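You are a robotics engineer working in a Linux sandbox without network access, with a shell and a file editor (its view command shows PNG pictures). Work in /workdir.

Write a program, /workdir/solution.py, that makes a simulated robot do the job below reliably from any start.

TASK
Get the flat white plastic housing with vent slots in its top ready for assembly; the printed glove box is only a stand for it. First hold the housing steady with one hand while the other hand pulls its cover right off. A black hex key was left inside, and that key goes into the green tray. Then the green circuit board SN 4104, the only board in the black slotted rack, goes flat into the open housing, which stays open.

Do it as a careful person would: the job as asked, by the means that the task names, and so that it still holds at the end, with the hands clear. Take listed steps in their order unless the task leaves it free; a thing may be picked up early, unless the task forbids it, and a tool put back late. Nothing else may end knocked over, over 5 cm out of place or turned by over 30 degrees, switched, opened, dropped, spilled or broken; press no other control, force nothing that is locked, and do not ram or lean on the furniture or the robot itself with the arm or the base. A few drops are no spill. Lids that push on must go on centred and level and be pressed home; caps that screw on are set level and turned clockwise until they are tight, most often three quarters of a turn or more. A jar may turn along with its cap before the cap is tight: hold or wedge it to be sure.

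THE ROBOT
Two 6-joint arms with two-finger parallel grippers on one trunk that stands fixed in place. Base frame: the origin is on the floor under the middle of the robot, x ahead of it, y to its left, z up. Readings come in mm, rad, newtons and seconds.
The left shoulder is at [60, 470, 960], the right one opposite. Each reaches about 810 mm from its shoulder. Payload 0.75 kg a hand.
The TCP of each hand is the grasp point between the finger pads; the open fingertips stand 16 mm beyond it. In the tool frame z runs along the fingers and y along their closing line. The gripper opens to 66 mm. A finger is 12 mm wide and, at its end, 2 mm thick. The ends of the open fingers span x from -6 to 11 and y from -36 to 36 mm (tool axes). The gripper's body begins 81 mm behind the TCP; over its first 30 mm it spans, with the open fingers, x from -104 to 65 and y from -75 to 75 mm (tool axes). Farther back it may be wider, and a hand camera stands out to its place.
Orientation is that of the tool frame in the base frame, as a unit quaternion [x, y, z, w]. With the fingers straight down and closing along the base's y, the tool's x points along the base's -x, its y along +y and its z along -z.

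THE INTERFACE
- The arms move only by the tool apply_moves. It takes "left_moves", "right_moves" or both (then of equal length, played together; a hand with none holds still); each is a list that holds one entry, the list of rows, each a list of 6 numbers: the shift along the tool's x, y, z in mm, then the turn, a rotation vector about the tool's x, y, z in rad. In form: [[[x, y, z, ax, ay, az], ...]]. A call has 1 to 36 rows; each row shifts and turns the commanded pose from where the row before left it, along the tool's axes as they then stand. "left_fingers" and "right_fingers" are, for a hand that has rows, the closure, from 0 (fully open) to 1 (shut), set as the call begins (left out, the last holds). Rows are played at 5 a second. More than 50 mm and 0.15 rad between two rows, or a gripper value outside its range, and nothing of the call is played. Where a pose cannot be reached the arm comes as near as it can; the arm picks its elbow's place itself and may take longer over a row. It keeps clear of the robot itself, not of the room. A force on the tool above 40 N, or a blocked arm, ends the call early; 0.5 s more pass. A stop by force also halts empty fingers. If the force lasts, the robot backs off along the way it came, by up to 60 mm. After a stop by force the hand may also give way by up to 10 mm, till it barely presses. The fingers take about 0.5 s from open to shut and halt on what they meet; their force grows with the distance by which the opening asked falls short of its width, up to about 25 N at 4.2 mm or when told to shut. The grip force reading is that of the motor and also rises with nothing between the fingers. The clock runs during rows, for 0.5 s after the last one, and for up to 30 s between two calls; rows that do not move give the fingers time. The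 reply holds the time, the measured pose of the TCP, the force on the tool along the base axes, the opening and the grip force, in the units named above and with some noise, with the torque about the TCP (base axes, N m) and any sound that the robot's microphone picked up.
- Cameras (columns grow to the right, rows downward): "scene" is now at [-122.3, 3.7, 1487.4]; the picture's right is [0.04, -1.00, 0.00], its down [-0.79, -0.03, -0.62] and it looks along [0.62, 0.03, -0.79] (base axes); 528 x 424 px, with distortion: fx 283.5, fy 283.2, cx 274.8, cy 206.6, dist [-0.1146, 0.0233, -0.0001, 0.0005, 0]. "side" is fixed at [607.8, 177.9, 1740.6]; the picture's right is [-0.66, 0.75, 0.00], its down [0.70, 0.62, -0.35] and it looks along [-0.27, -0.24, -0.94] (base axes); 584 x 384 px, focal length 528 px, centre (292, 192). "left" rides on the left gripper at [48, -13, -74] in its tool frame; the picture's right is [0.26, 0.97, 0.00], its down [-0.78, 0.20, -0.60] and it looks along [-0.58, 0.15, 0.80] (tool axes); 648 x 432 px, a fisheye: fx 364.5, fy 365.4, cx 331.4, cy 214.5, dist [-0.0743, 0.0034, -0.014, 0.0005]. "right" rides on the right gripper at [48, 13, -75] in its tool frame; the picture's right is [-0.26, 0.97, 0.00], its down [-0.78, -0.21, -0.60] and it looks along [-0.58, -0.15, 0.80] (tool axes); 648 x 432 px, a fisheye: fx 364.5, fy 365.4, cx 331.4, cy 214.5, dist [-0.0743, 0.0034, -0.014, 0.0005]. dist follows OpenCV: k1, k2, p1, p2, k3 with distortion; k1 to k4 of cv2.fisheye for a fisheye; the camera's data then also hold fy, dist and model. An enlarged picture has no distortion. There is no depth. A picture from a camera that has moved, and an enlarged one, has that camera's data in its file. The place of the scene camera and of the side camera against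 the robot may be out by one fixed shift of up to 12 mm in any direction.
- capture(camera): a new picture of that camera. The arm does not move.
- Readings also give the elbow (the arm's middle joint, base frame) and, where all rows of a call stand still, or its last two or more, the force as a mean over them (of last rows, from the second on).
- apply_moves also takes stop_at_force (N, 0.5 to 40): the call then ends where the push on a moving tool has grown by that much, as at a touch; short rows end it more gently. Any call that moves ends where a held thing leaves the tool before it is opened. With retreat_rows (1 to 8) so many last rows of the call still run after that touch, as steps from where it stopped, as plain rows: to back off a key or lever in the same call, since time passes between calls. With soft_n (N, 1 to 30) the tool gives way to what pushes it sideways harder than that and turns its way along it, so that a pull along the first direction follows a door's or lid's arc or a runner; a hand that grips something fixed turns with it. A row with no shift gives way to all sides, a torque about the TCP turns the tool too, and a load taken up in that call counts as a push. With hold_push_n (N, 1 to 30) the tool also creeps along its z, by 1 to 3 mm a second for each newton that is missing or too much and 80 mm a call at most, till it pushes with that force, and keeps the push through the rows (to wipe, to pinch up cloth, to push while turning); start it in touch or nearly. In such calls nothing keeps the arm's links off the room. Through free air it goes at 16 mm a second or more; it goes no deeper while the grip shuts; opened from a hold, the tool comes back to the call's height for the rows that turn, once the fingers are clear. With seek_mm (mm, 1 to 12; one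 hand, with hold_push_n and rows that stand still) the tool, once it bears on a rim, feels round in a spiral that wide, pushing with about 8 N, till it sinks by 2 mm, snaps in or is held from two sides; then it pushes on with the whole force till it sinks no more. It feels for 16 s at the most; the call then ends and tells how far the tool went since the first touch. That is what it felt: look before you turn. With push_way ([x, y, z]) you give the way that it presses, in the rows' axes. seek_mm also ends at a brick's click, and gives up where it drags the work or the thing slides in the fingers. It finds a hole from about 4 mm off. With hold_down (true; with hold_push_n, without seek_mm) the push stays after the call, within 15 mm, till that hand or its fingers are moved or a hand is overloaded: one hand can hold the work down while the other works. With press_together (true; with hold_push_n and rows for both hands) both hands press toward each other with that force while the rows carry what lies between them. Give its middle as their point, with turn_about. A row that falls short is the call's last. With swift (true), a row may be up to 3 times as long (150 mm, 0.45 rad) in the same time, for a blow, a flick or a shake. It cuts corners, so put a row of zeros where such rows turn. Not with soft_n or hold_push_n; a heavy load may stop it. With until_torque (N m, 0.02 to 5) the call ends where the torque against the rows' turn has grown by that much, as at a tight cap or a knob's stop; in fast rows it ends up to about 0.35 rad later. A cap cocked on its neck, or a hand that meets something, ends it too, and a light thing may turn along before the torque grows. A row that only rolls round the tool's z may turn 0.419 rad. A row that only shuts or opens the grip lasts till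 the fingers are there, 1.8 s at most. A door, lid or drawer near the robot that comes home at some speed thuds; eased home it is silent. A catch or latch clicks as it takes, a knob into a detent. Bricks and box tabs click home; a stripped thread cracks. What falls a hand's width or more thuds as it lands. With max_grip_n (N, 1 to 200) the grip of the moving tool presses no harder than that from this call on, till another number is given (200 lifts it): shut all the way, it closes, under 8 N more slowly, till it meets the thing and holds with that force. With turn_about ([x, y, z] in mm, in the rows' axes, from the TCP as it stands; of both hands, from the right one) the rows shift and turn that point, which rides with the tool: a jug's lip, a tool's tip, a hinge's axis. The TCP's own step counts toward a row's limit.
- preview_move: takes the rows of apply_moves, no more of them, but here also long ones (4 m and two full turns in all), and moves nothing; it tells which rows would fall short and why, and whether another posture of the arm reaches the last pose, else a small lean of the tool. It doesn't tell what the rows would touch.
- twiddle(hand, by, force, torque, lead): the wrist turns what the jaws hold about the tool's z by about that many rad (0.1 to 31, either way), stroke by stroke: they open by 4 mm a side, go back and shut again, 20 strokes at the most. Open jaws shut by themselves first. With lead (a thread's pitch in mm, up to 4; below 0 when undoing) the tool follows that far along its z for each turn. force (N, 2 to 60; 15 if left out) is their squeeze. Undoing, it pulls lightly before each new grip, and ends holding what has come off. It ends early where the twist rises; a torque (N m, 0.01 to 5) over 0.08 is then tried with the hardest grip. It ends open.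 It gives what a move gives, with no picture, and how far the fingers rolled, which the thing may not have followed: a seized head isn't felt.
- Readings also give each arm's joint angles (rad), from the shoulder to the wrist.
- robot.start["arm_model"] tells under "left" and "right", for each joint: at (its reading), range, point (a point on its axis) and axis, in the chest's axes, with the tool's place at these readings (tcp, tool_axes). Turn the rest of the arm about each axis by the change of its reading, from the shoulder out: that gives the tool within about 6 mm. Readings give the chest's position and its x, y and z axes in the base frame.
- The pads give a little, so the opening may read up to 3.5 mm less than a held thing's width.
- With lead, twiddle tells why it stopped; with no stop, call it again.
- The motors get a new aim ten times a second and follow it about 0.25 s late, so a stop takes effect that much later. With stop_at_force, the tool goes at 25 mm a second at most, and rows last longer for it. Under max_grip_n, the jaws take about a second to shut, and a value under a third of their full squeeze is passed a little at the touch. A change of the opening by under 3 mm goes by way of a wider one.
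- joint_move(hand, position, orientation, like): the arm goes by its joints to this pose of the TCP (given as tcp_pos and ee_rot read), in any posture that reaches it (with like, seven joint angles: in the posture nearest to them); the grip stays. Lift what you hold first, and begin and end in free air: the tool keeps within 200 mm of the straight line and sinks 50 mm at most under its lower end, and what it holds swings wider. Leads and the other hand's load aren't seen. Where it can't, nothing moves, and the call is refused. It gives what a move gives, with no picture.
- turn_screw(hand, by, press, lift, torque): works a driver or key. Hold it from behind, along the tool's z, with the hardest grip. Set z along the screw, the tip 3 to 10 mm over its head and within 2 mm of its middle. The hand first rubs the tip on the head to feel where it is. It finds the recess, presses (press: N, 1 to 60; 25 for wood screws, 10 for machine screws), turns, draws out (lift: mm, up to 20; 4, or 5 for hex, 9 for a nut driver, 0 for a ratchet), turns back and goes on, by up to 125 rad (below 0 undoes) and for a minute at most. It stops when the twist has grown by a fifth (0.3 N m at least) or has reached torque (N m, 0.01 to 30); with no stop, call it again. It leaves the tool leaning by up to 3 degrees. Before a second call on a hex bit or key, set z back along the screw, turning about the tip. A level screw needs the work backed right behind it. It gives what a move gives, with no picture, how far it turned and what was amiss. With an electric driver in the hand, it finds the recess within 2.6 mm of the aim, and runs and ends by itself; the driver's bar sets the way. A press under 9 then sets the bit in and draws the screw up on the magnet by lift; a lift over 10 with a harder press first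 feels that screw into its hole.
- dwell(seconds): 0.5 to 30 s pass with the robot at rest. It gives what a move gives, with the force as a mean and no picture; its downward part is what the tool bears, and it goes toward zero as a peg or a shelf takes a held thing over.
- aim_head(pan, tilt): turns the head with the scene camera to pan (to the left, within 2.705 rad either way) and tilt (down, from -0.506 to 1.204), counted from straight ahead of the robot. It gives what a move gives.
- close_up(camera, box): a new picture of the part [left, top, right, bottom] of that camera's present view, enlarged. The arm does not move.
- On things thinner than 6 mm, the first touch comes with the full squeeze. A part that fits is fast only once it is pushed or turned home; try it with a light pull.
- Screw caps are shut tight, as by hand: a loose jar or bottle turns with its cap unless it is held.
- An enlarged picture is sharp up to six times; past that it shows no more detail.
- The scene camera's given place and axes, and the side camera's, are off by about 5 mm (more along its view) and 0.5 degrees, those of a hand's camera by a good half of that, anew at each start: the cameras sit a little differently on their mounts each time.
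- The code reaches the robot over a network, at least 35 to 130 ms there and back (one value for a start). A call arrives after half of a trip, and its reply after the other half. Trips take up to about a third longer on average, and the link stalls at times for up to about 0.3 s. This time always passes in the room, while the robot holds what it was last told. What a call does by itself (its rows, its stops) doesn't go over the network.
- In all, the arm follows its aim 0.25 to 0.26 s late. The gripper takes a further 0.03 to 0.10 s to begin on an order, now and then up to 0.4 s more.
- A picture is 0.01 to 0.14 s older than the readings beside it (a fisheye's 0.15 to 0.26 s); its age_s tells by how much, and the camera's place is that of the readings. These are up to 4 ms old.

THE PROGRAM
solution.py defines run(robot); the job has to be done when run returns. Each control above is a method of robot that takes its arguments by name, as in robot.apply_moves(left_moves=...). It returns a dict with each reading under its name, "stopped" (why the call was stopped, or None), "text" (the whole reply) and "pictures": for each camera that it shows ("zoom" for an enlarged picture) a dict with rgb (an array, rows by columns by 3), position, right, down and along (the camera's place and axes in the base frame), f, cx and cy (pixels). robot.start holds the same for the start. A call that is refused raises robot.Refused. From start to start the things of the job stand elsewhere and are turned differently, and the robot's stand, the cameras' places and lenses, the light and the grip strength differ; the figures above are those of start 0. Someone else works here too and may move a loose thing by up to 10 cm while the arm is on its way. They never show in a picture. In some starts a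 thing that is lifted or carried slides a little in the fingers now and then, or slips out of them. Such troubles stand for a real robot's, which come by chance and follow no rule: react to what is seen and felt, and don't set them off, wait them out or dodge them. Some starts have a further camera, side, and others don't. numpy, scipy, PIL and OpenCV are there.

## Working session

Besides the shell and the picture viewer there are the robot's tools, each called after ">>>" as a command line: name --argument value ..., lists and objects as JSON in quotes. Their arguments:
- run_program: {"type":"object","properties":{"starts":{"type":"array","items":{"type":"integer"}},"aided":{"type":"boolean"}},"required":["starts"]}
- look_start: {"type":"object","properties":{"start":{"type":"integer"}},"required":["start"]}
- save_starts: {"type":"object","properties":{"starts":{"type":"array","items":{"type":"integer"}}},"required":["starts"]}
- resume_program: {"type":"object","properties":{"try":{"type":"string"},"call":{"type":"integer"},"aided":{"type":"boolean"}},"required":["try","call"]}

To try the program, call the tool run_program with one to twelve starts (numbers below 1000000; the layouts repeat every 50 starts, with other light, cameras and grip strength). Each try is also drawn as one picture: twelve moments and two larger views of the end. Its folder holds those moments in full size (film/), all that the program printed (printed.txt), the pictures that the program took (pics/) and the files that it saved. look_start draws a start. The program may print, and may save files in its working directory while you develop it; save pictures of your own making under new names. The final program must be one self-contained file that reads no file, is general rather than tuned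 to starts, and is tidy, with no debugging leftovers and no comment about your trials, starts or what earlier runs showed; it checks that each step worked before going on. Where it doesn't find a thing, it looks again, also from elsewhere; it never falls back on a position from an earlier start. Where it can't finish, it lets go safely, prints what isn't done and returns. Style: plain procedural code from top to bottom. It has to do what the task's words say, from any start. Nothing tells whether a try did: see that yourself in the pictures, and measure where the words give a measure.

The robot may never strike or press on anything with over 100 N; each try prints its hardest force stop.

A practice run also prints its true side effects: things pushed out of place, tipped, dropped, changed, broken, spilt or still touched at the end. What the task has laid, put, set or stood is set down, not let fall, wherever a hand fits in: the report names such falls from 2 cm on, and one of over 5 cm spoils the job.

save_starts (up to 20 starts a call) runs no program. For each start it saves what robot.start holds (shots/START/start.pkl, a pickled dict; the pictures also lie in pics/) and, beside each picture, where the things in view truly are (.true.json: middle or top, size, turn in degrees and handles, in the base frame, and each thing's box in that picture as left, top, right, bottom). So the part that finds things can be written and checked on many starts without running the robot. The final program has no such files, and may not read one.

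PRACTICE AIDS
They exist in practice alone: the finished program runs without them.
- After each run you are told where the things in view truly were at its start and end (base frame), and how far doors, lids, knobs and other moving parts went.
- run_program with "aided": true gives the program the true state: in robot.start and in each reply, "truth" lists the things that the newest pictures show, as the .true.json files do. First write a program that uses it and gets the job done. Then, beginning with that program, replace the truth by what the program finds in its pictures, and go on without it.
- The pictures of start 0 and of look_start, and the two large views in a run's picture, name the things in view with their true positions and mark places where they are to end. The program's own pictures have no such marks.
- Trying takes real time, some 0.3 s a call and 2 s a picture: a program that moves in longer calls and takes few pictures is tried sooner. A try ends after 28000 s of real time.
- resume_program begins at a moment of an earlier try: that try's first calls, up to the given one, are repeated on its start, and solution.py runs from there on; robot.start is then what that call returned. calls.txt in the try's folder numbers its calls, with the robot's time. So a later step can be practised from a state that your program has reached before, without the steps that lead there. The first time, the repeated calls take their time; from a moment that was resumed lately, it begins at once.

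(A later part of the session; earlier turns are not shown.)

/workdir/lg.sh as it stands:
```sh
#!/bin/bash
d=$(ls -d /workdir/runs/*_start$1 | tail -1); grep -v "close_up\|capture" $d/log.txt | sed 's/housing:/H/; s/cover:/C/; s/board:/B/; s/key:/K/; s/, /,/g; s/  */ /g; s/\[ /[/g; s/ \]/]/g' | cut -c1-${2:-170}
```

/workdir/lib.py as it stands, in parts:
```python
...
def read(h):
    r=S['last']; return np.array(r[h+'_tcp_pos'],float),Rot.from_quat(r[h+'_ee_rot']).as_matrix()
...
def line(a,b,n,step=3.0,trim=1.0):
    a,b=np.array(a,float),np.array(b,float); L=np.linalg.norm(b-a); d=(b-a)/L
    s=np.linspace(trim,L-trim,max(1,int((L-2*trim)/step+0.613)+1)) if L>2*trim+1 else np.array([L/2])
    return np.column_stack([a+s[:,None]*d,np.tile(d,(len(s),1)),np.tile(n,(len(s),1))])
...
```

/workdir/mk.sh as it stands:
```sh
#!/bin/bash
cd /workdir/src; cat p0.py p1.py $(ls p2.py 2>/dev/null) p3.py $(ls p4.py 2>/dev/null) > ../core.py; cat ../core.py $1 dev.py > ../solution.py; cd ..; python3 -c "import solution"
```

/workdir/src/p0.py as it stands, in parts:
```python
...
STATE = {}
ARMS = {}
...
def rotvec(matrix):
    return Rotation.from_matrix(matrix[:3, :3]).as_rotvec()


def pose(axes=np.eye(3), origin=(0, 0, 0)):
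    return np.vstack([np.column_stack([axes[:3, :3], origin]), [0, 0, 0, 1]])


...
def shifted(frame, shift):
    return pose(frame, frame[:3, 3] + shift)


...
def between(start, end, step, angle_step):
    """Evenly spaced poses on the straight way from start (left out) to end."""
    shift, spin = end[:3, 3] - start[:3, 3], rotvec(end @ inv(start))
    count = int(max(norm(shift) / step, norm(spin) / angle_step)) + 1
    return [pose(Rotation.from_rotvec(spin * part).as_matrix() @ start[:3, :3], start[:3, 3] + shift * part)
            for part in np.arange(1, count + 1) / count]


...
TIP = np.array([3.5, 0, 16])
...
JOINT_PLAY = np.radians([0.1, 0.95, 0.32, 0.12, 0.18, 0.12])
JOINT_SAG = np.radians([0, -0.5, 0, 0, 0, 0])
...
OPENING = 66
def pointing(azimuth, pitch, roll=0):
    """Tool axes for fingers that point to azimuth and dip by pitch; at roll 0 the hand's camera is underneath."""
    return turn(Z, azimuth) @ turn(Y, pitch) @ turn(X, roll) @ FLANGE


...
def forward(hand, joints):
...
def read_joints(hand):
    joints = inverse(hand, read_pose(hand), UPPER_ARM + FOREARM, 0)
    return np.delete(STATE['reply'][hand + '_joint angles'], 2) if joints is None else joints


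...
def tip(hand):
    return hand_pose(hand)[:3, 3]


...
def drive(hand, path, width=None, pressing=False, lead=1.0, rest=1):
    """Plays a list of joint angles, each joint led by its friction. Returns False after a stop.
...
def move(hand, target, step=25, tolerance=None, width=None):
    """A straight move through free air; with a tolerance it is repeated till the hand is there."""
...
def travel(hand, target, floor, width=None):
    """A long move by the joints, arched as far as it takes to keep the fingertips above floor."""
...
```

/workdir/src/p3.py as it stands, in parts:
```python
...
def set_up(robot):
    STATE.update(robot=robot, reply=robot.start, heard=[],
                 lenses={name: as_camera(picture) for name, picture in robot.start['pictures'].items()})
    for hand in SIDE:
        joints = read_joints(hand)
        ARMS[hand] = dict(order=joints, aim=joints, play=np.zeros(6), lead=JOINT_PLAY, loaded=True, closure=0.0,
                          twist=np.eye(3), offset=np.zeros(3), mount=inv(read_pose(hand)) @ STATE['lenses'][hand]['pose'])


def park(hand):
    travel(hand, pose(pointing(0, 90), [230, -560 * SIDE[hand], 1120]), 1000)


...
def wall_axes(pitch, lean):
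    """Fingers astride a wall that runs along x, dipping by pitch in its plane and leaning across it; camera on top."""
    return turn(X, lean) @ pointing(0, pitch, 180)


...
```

```bash
cd /workdir && cat src/p0.py src/dev.py src/exp2.py; cat tl.py mos.py
```

```text
"""Opens the vented housing, puts the hex key into the green tray and lays the circuit board into the housing.

Lengths are in mm. A pose is a 4 x 4 matrix. A hand's pose has the tool's axes and lies midway between the fingertips.
"""
import cv2
import numpy as np
from numpy.linalg import inv, norm
from scipy.ndimage import gaussian_filter1d, map_coordinates
from scipy.spatial.transform import Rotation

STATE = {}
ARMS = {}
X, Y, Z = np.eye(3)


# ---------------------------------------------------------------- geometry

def unit(vector):
    return np.asarray(vector, float) / norm(vector)


def turn(axis, degrees):
    return Rotation.from_rotvec(np.asarray(axis) * np.radians(degrees)).as_matrix()


def rotvec(matrix):
    return Rotation.from_matrix(matrix[:3, :3]).as_rotvec()


def pose(axes=np.eye(3), origin=(0, 0, 0)):
    return np.vstack([np.column_stack([axes[:3, :3], origin]), [0, 0, 0, 1]])


def at(frame, points):
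    return np.asarray(points, float) @ frame[:3, :3].T + frame[:3, 3]


def shifted(frame, shift):
    return pose(frame, frame[:3, 3] + shift)


def heading(frame):
    return np.degrees(np.arctan2(frame[1, 0] - frame[0, 1], frame[0, 0] + frame[1, 1]))


def tilt(frame):
    return np.degrees(np.arccos(np.clip(frame[2, 2], -1, 1)))


def levelled(frame):
    return pose(turn(Z, heading(frame)), frame[:3, 3])


def between(start, end, step, angle_step):
    """Evenly spaced poses on the straight way from start (left out) to end."""
    shift, spin = end[:3, 3] - start[:3, 3], rotvec(end @ inv(start))
    count = int(max(norm(shift) / step, norm(spin) / angle_step)) + 1
    return [pose(Rotation.from_rotvec(spin * part).as_matrix() @ start[:3, :3], start[:3, 3] + shift * part)
            for part in np.arange(1, count + 1) / count]


# ---------------------------------------------------------------- the arms

SIDE = {'left': -1, 'right': 1}
UPPER_ARM, UPPER_BEND, FOREARM = 305.94, 0.1974, 300.0
TIP = np.array([3.5, 0, 16])
WRIST_TO_TIP = TIP + [0, 0, 200]
FLANGE = np.array([[0, 0, 1.0], [0, 1, 0], [-1, 0, 0]])
JOINT_MIN = np.array([-3.054, -1.815, 0.035, -3.054, -1.833, -3.054])
JOINT_MAX = np.array([3.054, 1.222, 3.107, 3.054, 2.199, 3.054])
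JOINT_PLAY = np.radians([0.1, 0.95, 0.32, 0.12, 0.18, 0.12])
JOINT_SAG = np.radians([0, -0.5, 0, 0, 0, 0])
FULL_REACH = 596
OPENING = 66


def pointing(azimuth, pitch, roll=0):
    """Tool axes for fingers that point to azimuth and dip by pitch; at roll 0 the hand's camera is underneath."""
    return turn(Z, azimuth) @ turn(Y, pitch) @ turn(X, roll) @ FLANGE


def shoulder(hand):
    return np.array([60.0, -470.0 * SIDE[hand], 960.0])


def forward(hand, joints):
    waist, lift, elbow, twist, bend, roll = np.degrees(joints)
    side = SIDE[hand]
    upper = turn(Z, side * waist) @ turn(Y, lift + np.degrees(UPPER_BEND))
    fore = turn(Z, side * waist) @ turn(Y, lift + elbow - 90)
    tool = fore @ turn(X, side * twist) @ turn(Y, bend) @ turn(X, side * roll) @ FLANGE
    return pose(tool, shoulder(hand) + upper @ Z * UPPER_ARM + fore @ X * FOREARM + tool @ WRIST_TO_TIP)


def inverse(hand, target, reach=FULL_REACH, margin=0.06):
    """The joint angles for a pose as the motors read it, or None where the arm can't take it."""
    wrist = at(target, -WRIST_TO_TIP) - shoulder(hand)
    span = norm(wrist)
    if not 200 < span < reach:
        return None
    waist = np.arctan2(wrist[1], wrist[0])
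    lift = (np.arccos(wrist[2] / span) - UPPER_BEND
            - np.arccos((span ** 2 + UPPER_ARM ** 2 - FOREARM ** 2) / (2 * span * UPPER_ARM)))
    elbow = np.pi + UPPER_BEND - np.arccos((UPPER_ARM ** 2 + FOREARM ** 2 - span ** 2) / (2 * UPPER_ARM * FOREARM))
    rest = (turn(Z, np.degrees(waist)) @ turn(Y, np.degrees(lift + elbow) - 90)).T @ target[:3, :3] @ FLANGE.T
    side = SIDE[hand]
    joints = np.array([side * waist, lift, elbow, side * np.arctan2(rest[1, 0], -rest[2, 0]),
                       np.arccos(np.clip(rest[0, 0], -1, 1)), side * np.arctan2(rest[0, 1], rest[0, 2])])
    inside = np.all(joints > JOINT_MIN + margin) and np.all(joints < JOINT_MAX - margin)
    return joints if inside and joints[4] > 3 * margin else None


def read_pose(hand):
    reply = STATE['reply']
    tool = pose(Rotation.from_quat(reply[hand + '_ee_rot']).as_matrix(), reply[hand + '_tcp_pos'])
    return pose(tool, at(tool, TIP))


def read_joints(hand):
    joints = inverse(hand, read_pose(hand), UPPER_ARM + FOREARM, 0)
    return np.delete(STATE['reply'][hand + '_joint angles'], 2) if joints is None else joints


def opening(hand):
    return STATE['reply'][hand + '_opening']


def hand_pose(hand):
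    """Where the hand is: the motors' reading, corrected by what its camera has shown."""
    read, arm = read_pose(hand), ARMS[hand]
    return pose(arm['twist'] @ read[:3, :3], read[:3, 3] + arm['offset'])


def tip(hand):
    return hand_pose(hand)[:3, 3]


def solve(hand, target, reach=FULL_REACH, margin=0.06):
    arm = ARMS[hand]
    return inverse(hand, pose(arm['twist'].T @ target[:3, :3], target[:3, 3] - arm['offset']), reach, margin)


def first_reachable(hand, options, reach=FULL_REACH - 8, extras=()):
    """The first pose that the arm takes with room to spare, also when shifted by each of extras."""
    for option in options:
        if all(solve(hand, shifted(option, extra), reach, 0.15) is not None for extra in (0, *extras)):
            return option
    return None


def drive(hand, path, width=None, pressing=False, lead=1.0, rest=1):
    """Plays a list of joint angles, each joint led by its friction. Returns False after a stop.

    From one pressing call to the next the path goes on from the last aim, so what the hand is short of stays as force.
    """
    arm = ARMS[hand]
    joints = arm['aim'] if pressing and arm['loaded'] else read_joints(hand)
    if not arm['loaded']:
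        arm['lead'] = lead * JOINT_PLAY
        arm['order'] = joints + JOINT_SAG + arm['lead'] * arm['play']
    last, rows = forward(hand, arm['order']), []
    for following in path:
        arm['play'] = np.clip(arm['play'] + (following - joints) / np.radians(0.05), -1, 1)
        arm['order'] = following + JOINT_SAG + arm['lead'] * arm['play']
        for frame in between(last, forward(hand, arm['order']), 45, 0.14):
            step = pose(origin=TIP) @ inv(last) @ frame @ pose(origin=-TIP)
            rows.append([*map(float, step[:3, 3]), *map(float, rotvec(step))])
            last = frame
        joints = following
    if path:
        arm.update(aim=joints, loaded=pressing)
    if width is not None:
        arm['closure'] = float(1 - width / OPENING)
    rows += [[0.0] * 6] * rest
    for first in range(0, len(rows), 36):
        STATE['reply'] = STATE['robot'].apply_moves(
            **{hand + '_moves': [rows[first:first + 36]], hand + '_fingers': arm['closure']})
        STATE['heard'] += [line for line in STATE['reply']['text'].splitlines() if line.startswith('heard')]
        if STATE['reply']['stopped']:
            arm.update(order=read_joints(hand), aim=read_joints(hand), play=np.zeros(6), loaded=True)
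            return False
    return True


def straight_path(hand, start, target, step):
    path = [solve(hand, frame, FULL_REACH + 4, 0.02) for frame in between(start, target, step, step / 250)]
    if any(joints is None for joints in path):
        raise RuntimeError(f'the {hand} arm cannot reach {target[:3, 3].round()}')
    return path


def move(hand, target, step=25, tolerance=None, width=None):
    """A straight move through free air; with a tolerance it is repeated till the hand is there."""
    for _ in range(8):
        lead = 1.0 if norm(tip(hand) - target[:3, 3]) > 8 else 0.8
        done = drive(hand, straight_path(hand, hand_pose(hand), target, step), width, lead=lead)
        if done and (tolerance is None or norm(tip(hand) - target[:3, 3]) < tolerance):
            return
    if norm(tip(hand) - target[:3, 3]) > 6:
        raise RuntimeError(f'the {hand} hand is held up on its way')


def travel(hand, target, floor, width=None):
    """A long move by the joints, arched as far as it takes to keep the fingertips above floor."""
    goal = solve(hand, target)
    if goal is None:
        raise RuntimeError(f'the {hand} arm cannot reach {target[:3, 3].round()}')
    for _ in range(3):
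        start = read_joints(hand)
        parts = np.linspace(0, 1, int(np.abs(goal - start).max() / 0.07) + 3)[1:, None]
        lowest = min(floor, target[2, 3] - 5, tip(hand)[2] - 5)
        for rise in np.arange(0, 0.8, 0.05):
            path = start + (goal - start) * parts - rise * np.sin(np.pi * parts) * [0, 1, 0, 0, 0, 0]
            if min(forward(hand, joints)[2, 3] for joints in path) + ARMS[hand]['offset'][2] > lowest:
                break
        if drive(hand, list(path), width, rest=2):
            return
    raise RuntimeError(f'the {hand} hand is held up on its way')


def aimed_pose(hand):
    arm = ARMS[hand]
    aimed = forward(hand, arm['aim']) if arm['loaded'] else read_pose(hand)
    return pose(arm['twist'] @ aimed[:3, :3], aimed[:3, 3] + arm['offset'])


def lag(hand):
    """How far a pressing hand is short of its aim."""
    return aimed_pose(hand)[:3, 3] - tip(hand)


def press_to(hand, target, step=10, width=None):
    """A straight move of the aim, for a hand that may touch something. Returns False after a stop."""
    return drive(hand, straight_path(hand, aimed_pose(hand), target, step), width, pressing=True, lead=0.9)


def nudge(hand, shift):
    return press_to(hand, shifted(aimed_pose(hand), shift))


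def set_fingers(hand, width, rest=5):
    for _ in range(3):
        if drive(hand, [], width, rest=rest):
            break
    return opening(hand)


import sys, pickle, traceback, time
np.set_printoptions(precision=1,suppress=True,linewidth=220)
TRUTH={}; SAVED=[]
def upd(r):
    for t in r.get('truth',[]): TRUTH[t['name']]=t
def tr(*names):
    return ' '.join(f"{n.split()[-1]}:{[int(v) for v in TRUTH[n]['centre']]}/{TRUTH[n]['yaw']:.0f}/{TRUTH[n]['tilt']}" for n in names if n in TRUTH)
def fmt(T): return None if T is None else f'{T[:3,3]} h{heading(T):.1f} t{tilt(T):.1f}'
WATCH=['board housing','housing cover']
class Spy:
    def __init__(s,r): s.r=r; s.start=r.start; s.Refused=r.Refused; s.n=0; upd(r.start)
    def __getattr__(s,name):
        def f(**k):
            r=getattr(s.r,name)(**k); s.n+=1; upd(r)
            if name in('capture','close_up'): print(f'#{s.n}',name,k)
            return r
        return f
_drive=drive
def drive(hand,path,width=None,pressing=False,lead=1.0,rest=1):
    n=len(STATE['heard']); ok=_drive(hand,path,width,pressing,lead,rest); r=STATE['reply']
    span=norm(at(read_pose(hand),-WRIST_TO_TIP)-shoulder(hand))
    print(f"#{STATE['robot'].n} {r['time_s']:.0f}s {hand[0]}{'P' if pressing else ''} n{len(path)} {tip(hand)} lag{forward(hand,ARMS[hand]['aim'])[:3,3]-read_pose(hand)[:3,3]} d{span:.0f} F{norm(r[hand+'_force']):.0f} op{opening(hand)}/{r[hand+'_finger_force']:.0f}",tr(*WATCH),*STATE['heard'][n:],(r['stopped'] or '')[:90],'REACH' if 'out of reach' in r['text'] else '')
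    return ok
def keep(tag,camera,**k):
    SAVED.append(dict(tag=tag,cam={a:b for a,b in camera.items() if a!='grey'},truth=dict(TRUTH),hands={h:hand_pose(h) for h in ARMS},**k))
_run=run
def run(robot):
    out=sys.stdout; sys.stdout=open('log.txt','w'); t=time.time()
    try: _run(Spy(robot))
    except Exception: traceback.print_exc(file=sys.stdout); print(traceback.format_exc()[-300:],file=out)
    finally:
        print('real time',time.time()-t); sys.stdout.close(); sys.stdout=out; pickle.dump(SAVED,open('saved.pkl','wb'))


def run(robot):
    set_up(robot)
    A=pose(pointing(-90,33,180),[449,65,988]); B=pose(pointing(0,90),[400,150,1000])
    def sg(): print('   sag',np.degrees(ARMS['left']['sag']))
    park('right')
    for T in (B,A):
        park('left'); sg(); park('left'); sg(); travel('left',T,950); sg()
    park('left'); sg(); robot.aim_head(pan=0.0,tilt=0.85); park('left'); sg()
    for T in (B,A):
        travel('left',T,950); sg(); park('left'); sg()
import json,pickle,glob,numpy as np
def truth(s):
    T={}
    for f in glob.glob(f'/workdir/shots/{s}/pics/*.true.json'):
        for t in json.load(open(f))['things']: T[t['name']]=t
    return T
def start(s): return pickle.load(open(f'/workdir/shots/{s}/start.pkl','rb'))
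import sys,numpy as np
from PIL import Image
def mos(files,cols,out,scale=1):
    ims=[np.array(Image.open(f).convert('RGB')) if isinstance(f,str) else f for f in files]
    h=max(i.shape[0] for i in ims); w=max(i.shape[1] for i in ims)
    rows=(len(ims)+cols-1)//cols
    M=np.zeros((h*rows,w*cols,3),np.uint8)
    for k,i in enumerate(ims): M[k//cols*h:k//cols*h+i.shape[0],k%cols*w:k%cols*w+i.shape[1]]=i
    I=Image.fromarray(M)
    if scale!=1: I=I.resize((int(I.width*scale),int(I.height*scale)),Image.LANCZOS)
    I.save(out)
if __name__=='__main__':
    mos(sys.argv[3:],int(sys.argv[1]),'/workdir/a.png',float(sys.argv[2]))
```

```bash
cd /workdir && ls runs; ./lg.sh 3 200 | tail -50
```

```text
004_start3
004_start4
004_start6
005_start3
006_start3
007_start39
008_start6
009_start39
010_start2
010_start39
011_start2
011_start3
011_start39
012_start2
013_start2
014_start3
015_start3
#43 61s lP n1 [439.7 81.1 872.2] lag[-0.3 0.1 1.4] d432 F9 op56.1/0 H[440,7,880]/-90/0 C[440,7,897]/-90/0 
#44 62s rP n1 [438.6 -72. 901.3] lag[1.3 1.1 -1.5] d497 F13 op12.3/0 H[440,7,880]/-90/0 C[440,7,897]/-90/0 
#45 63s lP n1 [439.4 80.8 872.2] lag[-0.1 0.9 2.2] d432 F5 op56.1/0 H[440,7,880]/-90/0 C[440,7,897]/-90/0 
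#46 64s rP n1 [440.1 -69.1 904.5] lag[0.7 0.7 -5.7] d499 F19 op12.3/0 H[440,7,880]/-90/0 C[440,7,897]/-90/0 
#47 65s lP n1 [439. 81.2 872.4] lag[0.4 1. 2.8] d432 F11 op56.1/0 H[440,7,880]/-90/0 C[440,7,897]/-90/0 
#48 66s rP n1 [440. -66.5 904.1] lag[0.6 0.6 -6.8] d501 F19 op12.2/0 H[440,7,880]/-90/0 C[440,7,897]/-90/0 
#49 67s lP n1 [438.2 81.7 872.4] lag[1.5 0.8 3.5] d432 F8 op56.1/0 H[440,7,880]/-90/0 C[440,7,897]/-90/0 
#50 68s rP n1 [441.2 -64.1 904.1] lag[-0.6 0.7 -8.4] d504 F19 op11.9/0 H[441,8,880]/-90/0 C[441,8,897]/-90/0 
#51 69s lP n1 [438.9 82.8 872.7] lag[1.3 -0.5 3.8] d432 F7 op56.1/0 H[441,8,880]/-90/0 C[441,8,897]/-90/0 
#52 70s rP n1 [441.5 -62. 904.1] lag[-1.5 1.1 -9.8] d504 F20 op11.8/0 H[441,9,880]/-90/0 C[441,9,897]/-90/0 
#53 71s lP n1 [439.9 82.8 872.9] lag[0.4 -1.3 4.1] d433 F5 op56.1/0 H[441,9,880]/-90/0 C[441,9,897]/-90/0 
#54 72s rP n1 [442.2 -60.6 903.9] lag[-3.1 2.2 -11.1] d506 F20 op11.9/0 H[441,9,880]/-90/0 C[441,9,897]/-90/0 
#55 73s lP n1 [440.3 82.8 873.] lag[-0.4 -2. 4.4] d432 F4 op56.1/0 H[441,9,880]/-90/0 C[441,9,897]/-90/0 
#56 74s rP n1 [442.5 -59.4 903.8] lag[-4.8 3.5 -12.5] d507 F21 op11.3/0 H[442,9,880]/-90/0 C[442,9,897]/-90/0 
#57 75s lP n1 [440.4 82.8 873.] lag[-1.1 -2.6 4.6] d432 F13 op56.1/0 H[442,9,880]/-90/0 C[442,9,897]/-90/0 
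#58 76s rP n1 [442.8 -58.8 903.7] lag[-6.7 5.4 -14.] d507 F21 op11.2/0 H[442,9,879]/-90/0 C[442,9,897]/-90/0 
#59 77s lP n1 [440. 83. 872.2] lag[-1.3 -3.5 5.8] d431 F14 op56.1/0 H[441,9,879]/-90/0 C[441,9,897]/-90/0 
#60 78s rP n1 [442.4 -56.5 903.4] lag[-7.5 5.6 -15.1] d509 F22 op11.4/0 H[441,9,879]/-90/0 C[441,9,897]/-90/0 
#61 79s lP n1 [439.3 82.7 872.] lag[-0.8 -3.9 6.9] d431 F7 op56.1/0 H[441,9,879]/-90/0 C[441,9,897]/-90/0 
#62 80s rP n1 [442.8 -54.5 903.5] lag[-7.8 6.1 -16.7] d510 F23 op11.3/0 H[442,9,879]/-89/0 C[442,9,897]/-89/0 
#63 81s lP n1 [439.3 82.8 872.2] lag[-0.7 -4.6 7.7] d431 F7 op56.1/0 H[442,9,879]/-89/0 C[442,9,897]/-89/0 
#64 82s r n1 [442.1 -56.5 904.6] lag[0.8 -0.8 -1.1] d509 F21 op12.5/0 H[441,6,880]/-90/0 C[441,6,897]/-90/0 
#65 84s r n3 [441.5 -59.6 951.4] lag[0.6 0.1 3.2] d521 F9 op12.5/0 H[441,5,880]/-90/0 C[441,5,897]/-90/0 
grip axes [17.4 -0.1 -98.5]
#66 86s r n8 [444.2 -65.1 980.8] lag[-0.7 2.2 -6.3] d579 F29 op65.8/0 H[441,5,880]/-90/0 C[441,5,897]/-90/0 
right sees [442.4 5.7 898.6] h-0.2 t0.5
 -> [442.4 6.4 901.6] h-0.2 t0.0
Traceback (most recent call last):
ValueError: not enough values to unpack (expected 2,got 0)

During handling of the above exception,another exception occurred:

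Traceback (most recent call last):
 File "solution.py",line 692,in run
 try: _run(Spy(robot))
 ~~~~^^^^^^^^^^^^
 File "solution.py",line 612,in run
 h3=find_right_wall(c,h2); print('wall',fmt(h3),'slide',(inv(h3)@cover)[:3,3]); keep('wall',c,seen=h3,E=RIM_EDGES)
 ~~~^^^^
numpy.linalg.LinAlgError: 0-dimensional array given. Array must be at least two-dimensional
real time 74.30441117286682
```

```bash
cd /workdir && ./lg.sh 3 130 | head -42; echo; grep -v "close_up\|capture" runs/012_start2/log.txt | sed 's/housing:/H/; s/cover:/C/; s/, /,/g; s/  */ /g; s/\[ /[/g; s/ \]/]/g' | cut -c1-140 | sed -n 12,60p
```

```text
#1 6s l n23 [226.4 562.1 1119.] lag[3.6 -2.1 1.] d421 F14 op66.1/0 H[440,8,880]/-90/0 C[440,8,897]/-90/0 
#2 7s l n1 [230. 559.2 1117.8] lag[-0. 0.8 2.2] d422 F13 op66.1/0 H[440,8,880]/-90/0 C[440,8,897]/-90/0 
#4 9s l n2 [230.3 560. 1120.6] lag[-0.3 0. -0.6] d425 F7 op66.1/0 H[440,8,880]/-90/0 C[440,8,897]/-90/0 
mount [2.7 -2.1 -1.5]
#5 14s r n21 [226.5 -561.3 1119.1] lag[3.5 1.3 0.9] d421 F11 op66.0/0 H[440,8,880]/-90/0 C[440,8,897]/-90/0 
#6 15s r n1 [230.2 -559.4 1118.2] lag[-0.2 -0.6 1.8] d423 F13 op66.0/0 H[440,8,880]/-90/0 C[440,8,897]/-90/0 
#8 17s r n2 [229.2 -560.6 1120.7] lag[0.8 0.6 -0.7] d424 F9 op66.0/0 H[440,8,880]/-90/0 C[440,8,897]/-90/0 
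mount [-2. 0.9 2.6]
scene [442.7 -1.8 911.1] h-0.3 t0.0
#13 26s l n29 [461.7 76.3 965.6] lag[-0.2 -1.5 8.4] d473 F16 op66.1/0 H[440,8,880]/-90/0 C[440,8,897]/-90/0 
left sees [439. 7.7 901.6] h0.4 t0.9
 -> [439.1 7.7 901.6] h-0.3 t0.0
#15 27s l n2 [456.7 83. 960.8] lag[1.1 1.2 3.7] d463 F20 op66.1/0 H[440,8,880]/-90/0 C[440,8,897]/-90/0 
left sees [438.9 7.4 901.6] h-0.4 t0.2
 -> [438.8 7.6 901.6] h-0.4 t0.0
push axes [50. -0.4 -86.6]
#17 29s l n3 [441.3 99.2 901.1] lag[-1.8 0.6 -5.5] d428 F6 op56.1/0 H[440,8,880]/-90/0 C[440,8,897]/-90/0 
#18 30s l n3 [438.2 88.6 875.2] lag[1.3 0.2 0.4] d428 F10 op56.1/0 H[440,8,880]/-90/0 C[440,8,897]/-90/0 
#19 32s l n2 [438.9 84.3 872.7] lag[0.5 -1.5 0.9] d431 F14 op56.1/0 H[440,8,880]/-90/0 C[440,8,897]/-90/0 
#20 33s l n1 [439.1 82.1 873.1] lag[0.3 0.7 0.5] d432 F14 op56.1/0 H[440,8,880]/-90/0 C[440,8,897]/-90/0 
#21 34s l n1 [440.2 82.4 873.7] lag[-0.8 0.3 -0.1] d434 F10 op56.1/0 H[440,8,880]/-90/0 C[440,8,897]/-90/0 
#22 35s l n1 [440.8 81.2 876.7] lag[-1.4 1.5 -3.1] d434 F6 op56.1/0 H[440,7,880]/-90/0 C[440,7,897]/-90/0 
#23 36s l n1 [439.5 83.4 872.8] lag[-0.1 -0.7 0.7] d433 F10 op56.1/0 H[440,7,880]/-90/0 C[440,7,897]/-90/0 
#24 37s l n1 [439.4 83.6 872.6] lag[-0. -0.9 1.] d432 F12 op56.1/0 H[440,7,880]/-90/0 C[440,7,897]/-90/0 
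#25 38s l n1 [439.6 82.9 873.8] lag[-0.2 -0.1 -0.2] d432 F7 op56.1/0 H[440,7,880]/-90/0 C[440,7,897]/-90/0 
#26 43s r n24 [410.4 -1.3 986.1] lag[1. 0.2 9.8] d572 F26 op66.0/0 H[440,7,880]/-90/0 C[440,7,897]/-90/0 
right sees [443.3 7.6 904.2] h1.3 t3.1
 -> [440.8 10.1 901.6] h-0.4 t0.0
#28 45s r n2 [413.7 1.9 995.2] lag[-0.3 -0.5 0.7] d575 F28 op66.0/0 H[440,7,880]/-90/0 C[440,7,897]/-90/0 
right sees [440.5 10.3 901.5] h-0.4 t0.1
 -> [440.6 10.3 901.6] h-0.4 t0.0
#30 47s r n5 [438.9 -87.8 918.8] lag[1. 2. 4.2] d489 F22 op12.3/0 H[440,7,880]/-90/0 C[440,7,897]/-90/0 
#31 49s r n3 [441.3 -79.3 905.1] lag[-1.4 -0.4 -5.1] d492 F16 op12.3/0 H[440,7,880]/-90/0 C[440,7,897]/-90/0 
#32 50s r n1 [440.5 -78.4 901.3] lag[-0.5 -1.3 -1.3] d492 F7 op12.3/0 H[440,7,880]/-90/0 C[440,7,897]/-90/0 
#33 51s r n1 [439. -79. 898.8] lag[0.9 -0.7 1.2] d490 F10 op12.3/0 H[440,7,880]/-90/0 C[440,7,897]/-90/0 
#34 52s r n1 [438.7 -79.7 898.6] lag[1.2 -0.1 1.4] d490 F8 op12.3/0 H[440,7,880]/-90/0 C[440,7,897]/-90/0 
#35 53s r n1 [441.2 -80.3 900.9] lag[-1.3 0.5 -0.9] d491 F9 op12.3/0 H[440,7,880]/-90/0 C[440,7,897]/-90/0 
#36 54s r n1 [439.5 -80.9 899.3] lag[0.4 1.2 0.7] d490 F8 op12.3/0 H[440,7,880]/-90/0 C[440,7,897]/-90/0 
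#37 55s r n2 [440. -73.6 902.2] lag[-0.1 -0.1 -2.2] d496 F17 op12.3/0 H[440,7,880]/-90/0 C[440,7,897]/-90/0 
#38 56s r n1 [439.9 -72.9 901.8] lag[0. -0.8 -1.8] d496 F7 op12.3/0 H[440,7,880]/-90/0 C[440,7,897]/-90/0 
#39 57s r n1 [439.8 -73.4 897.2] lag[0.1 -0.3 2.8] d495 F12 op12.3/0 H[440,7,880]/-90/0 C[440,7,897]/-90/0 
#40 58s r n1 [440. -74.6 896.] lag[0. 0.9 4.] d496 F8 op12.3/0 H[440,7,880]/-90/0 C[440,7,897]/-90/0 

#14 25s lP n0 [429.9 52.8 986.9] lag[19.2 12.5 1.6] d470 F17 op66.2/0 H[440,-6,880]/-90/0 C[440,-6,897]/-90/0 
left sees [436.8 -6.4 898.1] h-2.1 t0.8
 -> [438.2 -7.4 898.9] h-0.5 t0.0
#16 26s l n3 [458.7 67. 966.8] lag[1.4 0.7 0.] d480 F18 op66.2/0 H[440,-6,880]/-90/0 C[440,-6,897]/-90/0 
#17 27s lP n0 [459. 66.9 967.] lag[1.2 0.8 -0.2] d480 F16 op66.2/0 H[440,-6,880]/-90/0 C[440,-6,897]/-90/0 
left sees [438.2 -7.2 899.3] h-0.3 t0.3
 -> [438.1 -7. 898.9] h-0.3 t0.0
#19 29s l n4 [441. 83.8 897.2] lag[-2.6 1.3 -4.2] d439 F8 op56.0/0 H[440,-6,880]/-90/0 C[440,-6,897]/-90/0 
#20 31s l n3 [439.6 74.7 871.] lag[-1.2 -0.6 0.9] d440 F17 op56.0/0 H[440,-6,880]/-90/0 C[440,-6,897]/-90/0 
#21 32s l n1 [439.3 74.9 871.2] lag[-0.8 -0.8 0.7] d442 F11 op56.0/0 H[440,-6,880]/-90/0 C[440,-6,897]/-90/0 
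#22 33s l n2 [438.5 69.5 871.1] lag[-0.1 -0.4 -0.1] d442 F13 op56.0/0 H[440,-6,880]/-90/0 C[440,-6,897]/-90/0 
#24 39s r n25 [413.5 -15.1 998.4] lag[12.9 -13.1 -6.8] d580 F28 op65.9/0 H[440,-6,880]/-90/0 C[440,-6,897]/-90/0 
#25 40s rP n0 [413.7 -14.7 998.1] lag[12.7 -13.5 -6.5] d581 F13 op65.9/0 H[440,-6,880]/-90/0 C[440,-6,897]/-90/0 
right sees [436. -0.9 898.8] h3.2 t1.2
 -> [438.4 -3.6 898.9] h-0.3 t0.0
#27 41s r n3 [426.4 -23.9 979.4] lag[0.3 -0.9 12.2] d577 F32 op65.9/0 H[440,-6,880]/-90/0 C[440,-6,897]/-90/0 
#28 42s rP n0 [426.5 -24. 979.5] lag[0.2 -0.8 12.1] d576 F30 op65.9/0 H[440,-6,880]/-90/0 C[440,-6,897]/-90/0 
right sees [438.5 -3. 899.3] h-0.3 t0.3
 -> [438.2 -3.3 898.9] h-0.3 t0.0
#30 44s r n4 [437.7 -101. 921.9] lag[-0. 2.4 -2.4] d501 F22 op13.4/0 H[440,-6,880]/-90/0 C[440,-6,897]/-90/0 
#31 46s r n4 [439. -92.8 905.9] lag[-1.3 0.1 -9.3] d497 F7 op13.4/0 H[440,-6,880]/-90/0 C[440,-6,897]/-90/0 
#32 47s r n2 [437.3 -92.1 895.5] lag[0.4 -0.6 1.1] d497 F11 op13.4/0 H[440,-6,880]/-90/0 C[440,-6,897]/-90/0 
#33 48s r n2 [437.9 -88.5 894.5] lag[-0.2 1.8 2.1] d502 F18 op13.4/0 H[440,-6,880]/-90/0 C[440,-6,897]/-90/0 
#34 49s r n1 [437.5 -87.2 897.7] lag[0.2 0.5 -1.1] d504 F17 op13.4/0 H[440,-6,880]/-90/0 C[440,-6,897]/-90/0 
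#35 50s r n1 [438.4 -85.4 897.9] lag[-0.7 -1.3 -1.3] d504 F12 op13.4/0 H[441,-6,880]/-90/0 C[441,-6,897]/-90/0 
#36 51s r n1 [437.6 -86.7 895.9] lag[0.2 0. 0.7] d503 F14 op13.4/0 H[441,-5,880]/-90/0 C[441,-5,897]/-90/0 
#37 52s r n1 [437.6 -86.9 896.] lag[0.2 0.2 0.6] d502 F6 op13.4/0 H[441,-6,880]/-90/0 C[441,-6,897]/-90/0 
#39 53s lP n1 [439. 67. 870.5] lag[-3.1 0.2 0.3] d443 F17 op56.0/0 H[441,-6,880]/-90/0 C[441,-6,897]/-90/0 
#40 54s rP n1 [437.6 -86.4 896.6] lag[0.2 1.7 0.2] d504 F20 op13.3/0 H[441,-6,880]/-90/0 C[441,-6,897]/-90/0 
#41 55s rP n1 [438.4 -86.2 896.6] lag[-0.6 3.6 0.2] d505 F21 op12.9/0 H[441,-6,880]/-89/0 C[441,-6,897]/-89/0 
#42 56s rP n1 [439.5 -85.8 896.4] lag[-2.2 5.1 0.4] d507 F23 op12.8/0 H[442,-6,880]/-89/0 C[442,-6,897]/-89/0 
#44 57s rP n1 [439.7 -85.7 896.5] lag[-3.6 7. 0.4] d507 F22 op12.8/0 H[442,-5,880]/-89/0 C[442,-5,897]/-89/0 
#45 58s lP n1 [438.6 68.2 870.5] lag[-2.9 -1.6 0.5] d442 F4 op56.0/0 H[442,-5,880]/-89/0 C[442,-5,897]/-89/0 
#46 59s rP n1 [439.5 -84.9 896.5] lag[-4.6 8.2 0.5] d508 F24 op12.7/0 H[442,-5,880]/-89/0 C[442,-5,897]/-89/0 
#47 60s lP n1 [439. 68.2 870.5] lag[-3.4 -2.5 0.8] d442 F6 op55.7/0 H[442,-5,880]/-89/0 C[442,-5,897]/-89/0 
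#48 61s rP n1 [439.9 -84.6 896.6] lag[-6.4 9.9 0.5] d508 F16 op12.6/0 H[443,-5,880]/-89/0 C[443,-5,897]/-89/0 
#49 62s lP n1 [439.2 68.5 870.4] lag[-4.2 -3.5 1.1] d443 F11 op56.1/0 H[443,-5,880]/-89/0 C[443,-5,897]/-89/0 
#51 63s rP n1 [439.8 -84.3 896.4] lag[-7.8 11.6 0.7] d509 F24 op12.5/0 H[443,-4,880]/-89/0 C[443,-4,897]/-89/0 
#52 64s lP n1 [440.1 68.5 870.7] lag[-5.7 -4.5 1.2] d443 F7 op56.3/1 H[443,-4,880]/-90/0 C[443,-4,897]/-90/0 
#53 65s rP n1 [430.7 -73.2 897.2] lag[-0.1 2.5 -0.] d511 F16 op13.4/0 H[441,-9,880]/-89/0 C[438,6,897]/-93/0 heard: pop 
#54 66s lP n1 [435.6 63.8 873.] lag[-0.1 2.1 -1.7] d443 F4 op56.0/0 H[441,-10,880]/-89/0 C[438,7,897]/-92/0 
#55 67s rP n1 [432.8 -70.5 897.1] lag[-0.2 1.8 -0.4] d513 F21 op13.3/0 H[441,-10,880]/-89/0 C[439,9,897]/-92/0 
#56 68s lP n1 [436.3 64.9 871.2] lag[1.2 2.7 -1.] d442 F7 op56.0/0 H[441,-10,880]/-89/0 C[439,9,897]/-92/0 
#58 69s rP n1 [434.6 -68.3 897.4] lag[0. 1.6 -1.] d516 F19 op13.3/0 H[441,-10,880]/-89/0 C[440,11,897]/-91/0 
#59 70s lP n1 [436.8 66.2 871.] lag[1.9 2.7 -0.7] d442 F9 op56.0/0 H[441,-10,880]/-89/0 C[440,12,897]/-91/0 
#62 71s rP n1 [434.6 -69.3 895.1] lag[0.3 -0.4 2.3] d515 F18 op13.5/0 H[441,-10,880]/-89/0 C[440,12,897]/-91/0 
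#63 72s r n2 [433.3 -74. 924.6] lag[1.3 1.7 10.5] d523 F9 op13.5/0 H[441,-10,880]/-89/0 C[440,12,897]/-91/0 
#64 74s r n6 [425.2 -46.4 1001.3] lag[1.2 1.9 -9.7] d561 F14 op65.9/0 H[441,-10,880]/-89/0 C[440,12,897]/-91/0 
#65 75s rP n0 [425.1 -46.2 1001.2] lag[1.3 1.7 -9.6] d561 F11 op65.9/0 H[441,-10,880]/-89/0 C[440,12,897]/-91/0 
```

View /workdir/start0/pics/000_scene.png

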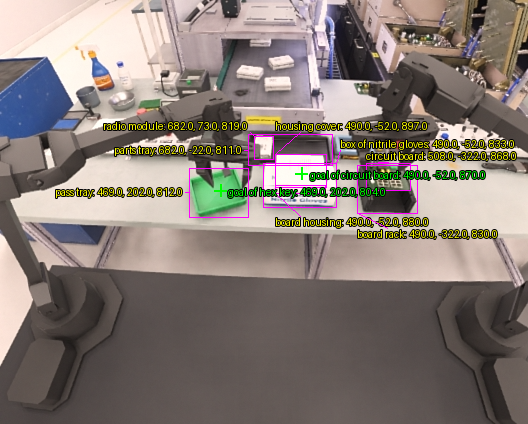

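```bash
cd /workdir && cp -r src src_v1 && python3 - <<'E'
import re
s=open('src/p0.py').read()
old=s[s.index('def drive('):s.index('def straight_path')]
new='''def drive(hand, path, width=None, pressing=False, rest=1):
    """Plays a list of joint angles, each joint led by as much as it trails in that direction. False after a stop.

    A free move teaches the leads. From one pressing call to the next the path goes on from the last aim, so what
    the hand is short of stays as force.
    """
    arm = ARMS[hand]
    joints = arm['aim'] if pressing and arm['loaded'] else read_joints(hand)
    last, rows, driven = forward(hand, arm['order']), [], np.zeros(6, bool)
    if arm['loaded'] and not pressing:
        arm['order'] = joints + np.clip(arm['order'] - joints, *arm['leads'])
    for following in path:
        going = np.abs(following - joints) > np.radians(0.03)
        arm['way'] = np.where(going, following > joints, arm['way'])
        arm['order'] = np.where(going, following + arm['leads'][arm['way'], range(6)], arm['order'])
        joints, driven = np.where(going, following, joints), driven | going
        for frame in between(last, forward(hand, arm['order']), 45, 0.14):
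            step = pose(origin=TIP) @ inv(last) @ frame @ pose(origin=-TIP)
            rows.append([*map(float, step[:3, 3]), *map(float, rotvec(step))])
            last = frame
    if path:
        arm.update(aim=joints, loaded=pressing)
    if width is not None:
        arm['closure'] = float(1 - width / OPENING)
    rows += [[0.0] * 6] * rest
    for first in range(0, len(rows), 36):
        STATE['reply'] = STATE['robot'].apply_moves(
            **{hand + '_moves': [rows[first:first + 36]], hand + '_fingers': arm['closure']})
        STATE['heard'] += [line for line in STATE['reply']['text'].splitlines() if line.startswith('heard')]
        if STATE['reply']['stopped']:
            arm.update(order=read_joints(hand), aim=read_joints(hand), loaded=True)
            return False
    if not pressing:
        arm['leads'][arm['way'][driven], driven] = (arm['order'] - read_joints(hand))[driven]
    return True


'''
s=s.replace(old,new)
s=s.replace('''        lead = 1.0 if norm(tip(hand) - target[:3, 3]) > 8 else 0.8
''','').replace('width, lead=lead)','width)').replace('pressing=True, lead=0.9)','pressing=True)')
open('src/p0.py','w').write(s)
s=open('src/p3.py').read()
s=s.replace("play=np.zeros(6), lead=JOINT_PLAY, loaded=True","way=np.zeros(6, int), leads=JOINT_SAG + np.outer([-1, 1], JOINT_PLAY), loaded=True")
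open('src/p3.py','w').write(s)
s=open('src/dev.py').read()
s=s.replace("def drive(hand,path,width=None,pressing=False,lead=1.0,rest=1):","JL=[]\ndef drive(hand,path,width=None,pressing=False,rest=1):\n    q0=read_joints(hand); o0=ARMS[hand]['order'].copy()").replace("pressing,lead,rest)","pressing,rest)")
s=s.replace("    return ok\n","    JL.append(dict(hand=hand,q0=q0,o0=o0,q=read_joints(hand),o=ARMS[hand]['order'].copy(),aim=ARMS[hand]['aim'].copy(),way=ARMS[hand]['way'].copy(),n=len(path),p=pressing,ok=ok))\n    return ok\n")
s=s.replace("pickle.dump(SAVED,open('saved.pkl','wb'))","pickle.dump(SAVED,open('saved.pkl','wb')); pickle.dump(JL,open('jl.pkl','wb'))")
open('src/dev.py','w').write(s)
E
cat > src/exp2.py <<'E'


def run(robot):
    set_up(robot)
    rng=np.random.default_rng(1)
    park('right'); park('left')
    for hand,T in (('right',pose(wall_axes(60,0),[440,-75,960])),('right',pose(wall_axes(60,20),[500,20,960])),('right',pose(pointing(0,90),[400,-270,940])),('left',pose(pointing(-90,33,180),[440,80,960]))):
        if hand=='left': park('right')
        travel(hand,T,950)
        for i in range(12):
            G=shifted(T,rng.uniform(-1,1,3)*(25 if i%3==0 else 4))
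            for k in range(3): move(hand,G,10)
E
./mk.sh exp2.py
```

```text
(no output)
```

>>> run_program --starts '[3]' --aided true

```text
start 3: the program ran to its end; ended at 199 s after 152 calls; force stops 0; side effects: none; picture: runs/016_start3/film.png
truly, at the start (base frame, mm): board housing middle [440.0, 8.0, 880.0], turned -90.0 degrees; green pass tray top [439.0, 261.0, 804.0], turned -46.0 degrees; circuit board middle [458.0, -262.0, 868.0], turned -90.0 degrees; near housing well top [440.0, 8.0, 870.0], turned -90.0 degrees; housing cover middle [440.0, 8.0, 897.0], turned -90.0 degrees; box of nitrile gloves middle [440.0, 8.0, 833.0], turned -90.0 degrees; board rack middle [440.0, -262.0, 830.0], turned -90.0 degrees; pass tray middle [439.0, 261.0, 812.0], turned -46.0 degrees; parts tray middle [632.0, 38.0, 811.0], turned -90.0 degrees; firmware button middle [635.0, -295.0, 833.0], slid to -0.0 (shut 0.0, open 4.0); radio module middle [632.0, 133.0, 819.0], turned -2.0 degrees
truly, at the end (base frame, mm): board housing middle [440.0, 8.0, 880.0], turned -90.0 degrees; green pass tray top [439.0, 261.0, 804.0], turned -46.0 degrees; circuit board middle [458.0, -262.0, 868.0], turned -90.0 degrees; near housing well top [440.0, 8.0, 870.0], turned -90.0 degrees; housing cover middle [440.0, 8.0, 897.0], turned -90.0 degrees; box of nitrile gloves middle [440.0, 8.0, 833.0], turned -90.0 degrees; pass tray middle [439.0, 261.0, 812.0], turned -46.0 degrees; radio module middle [632.0, 133.0, 819.0], turned -2.0 degrees; parts tray middle [632.0, 38.0, 811.0], turned -90.0 degrees; board rack middle [440.0, -262.0, 830.0], turned -90.0 degrees; shuttle switch middle [703.0, 400.0, 886.0], turned to -25.0 degrees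 (shut -25.0, open 25.0); belt stop button middle [640.0, 460.0, 868.0], slid to -0.0 (shut 0.0, open 4.0)
truly, parts that move: firmware button slides from 0 (shut) to 4 (open) mm: -0 at the start, -0 to -0 on the way, -0 at the end; shuttle switch turns from -25 (shut) to 25 (open) degrees: -25 at the start, -25 to -25 on the way, -25 at the end; test button slides from 0 (shut) to 4 (open) mm: -0 at the start, -0 to -0 on the way, -0 at the end; belt stop button slides from 0 (shut) to 4 (open) mm: -0 at the start, -0 to -0 on the way, -0 at the end
```

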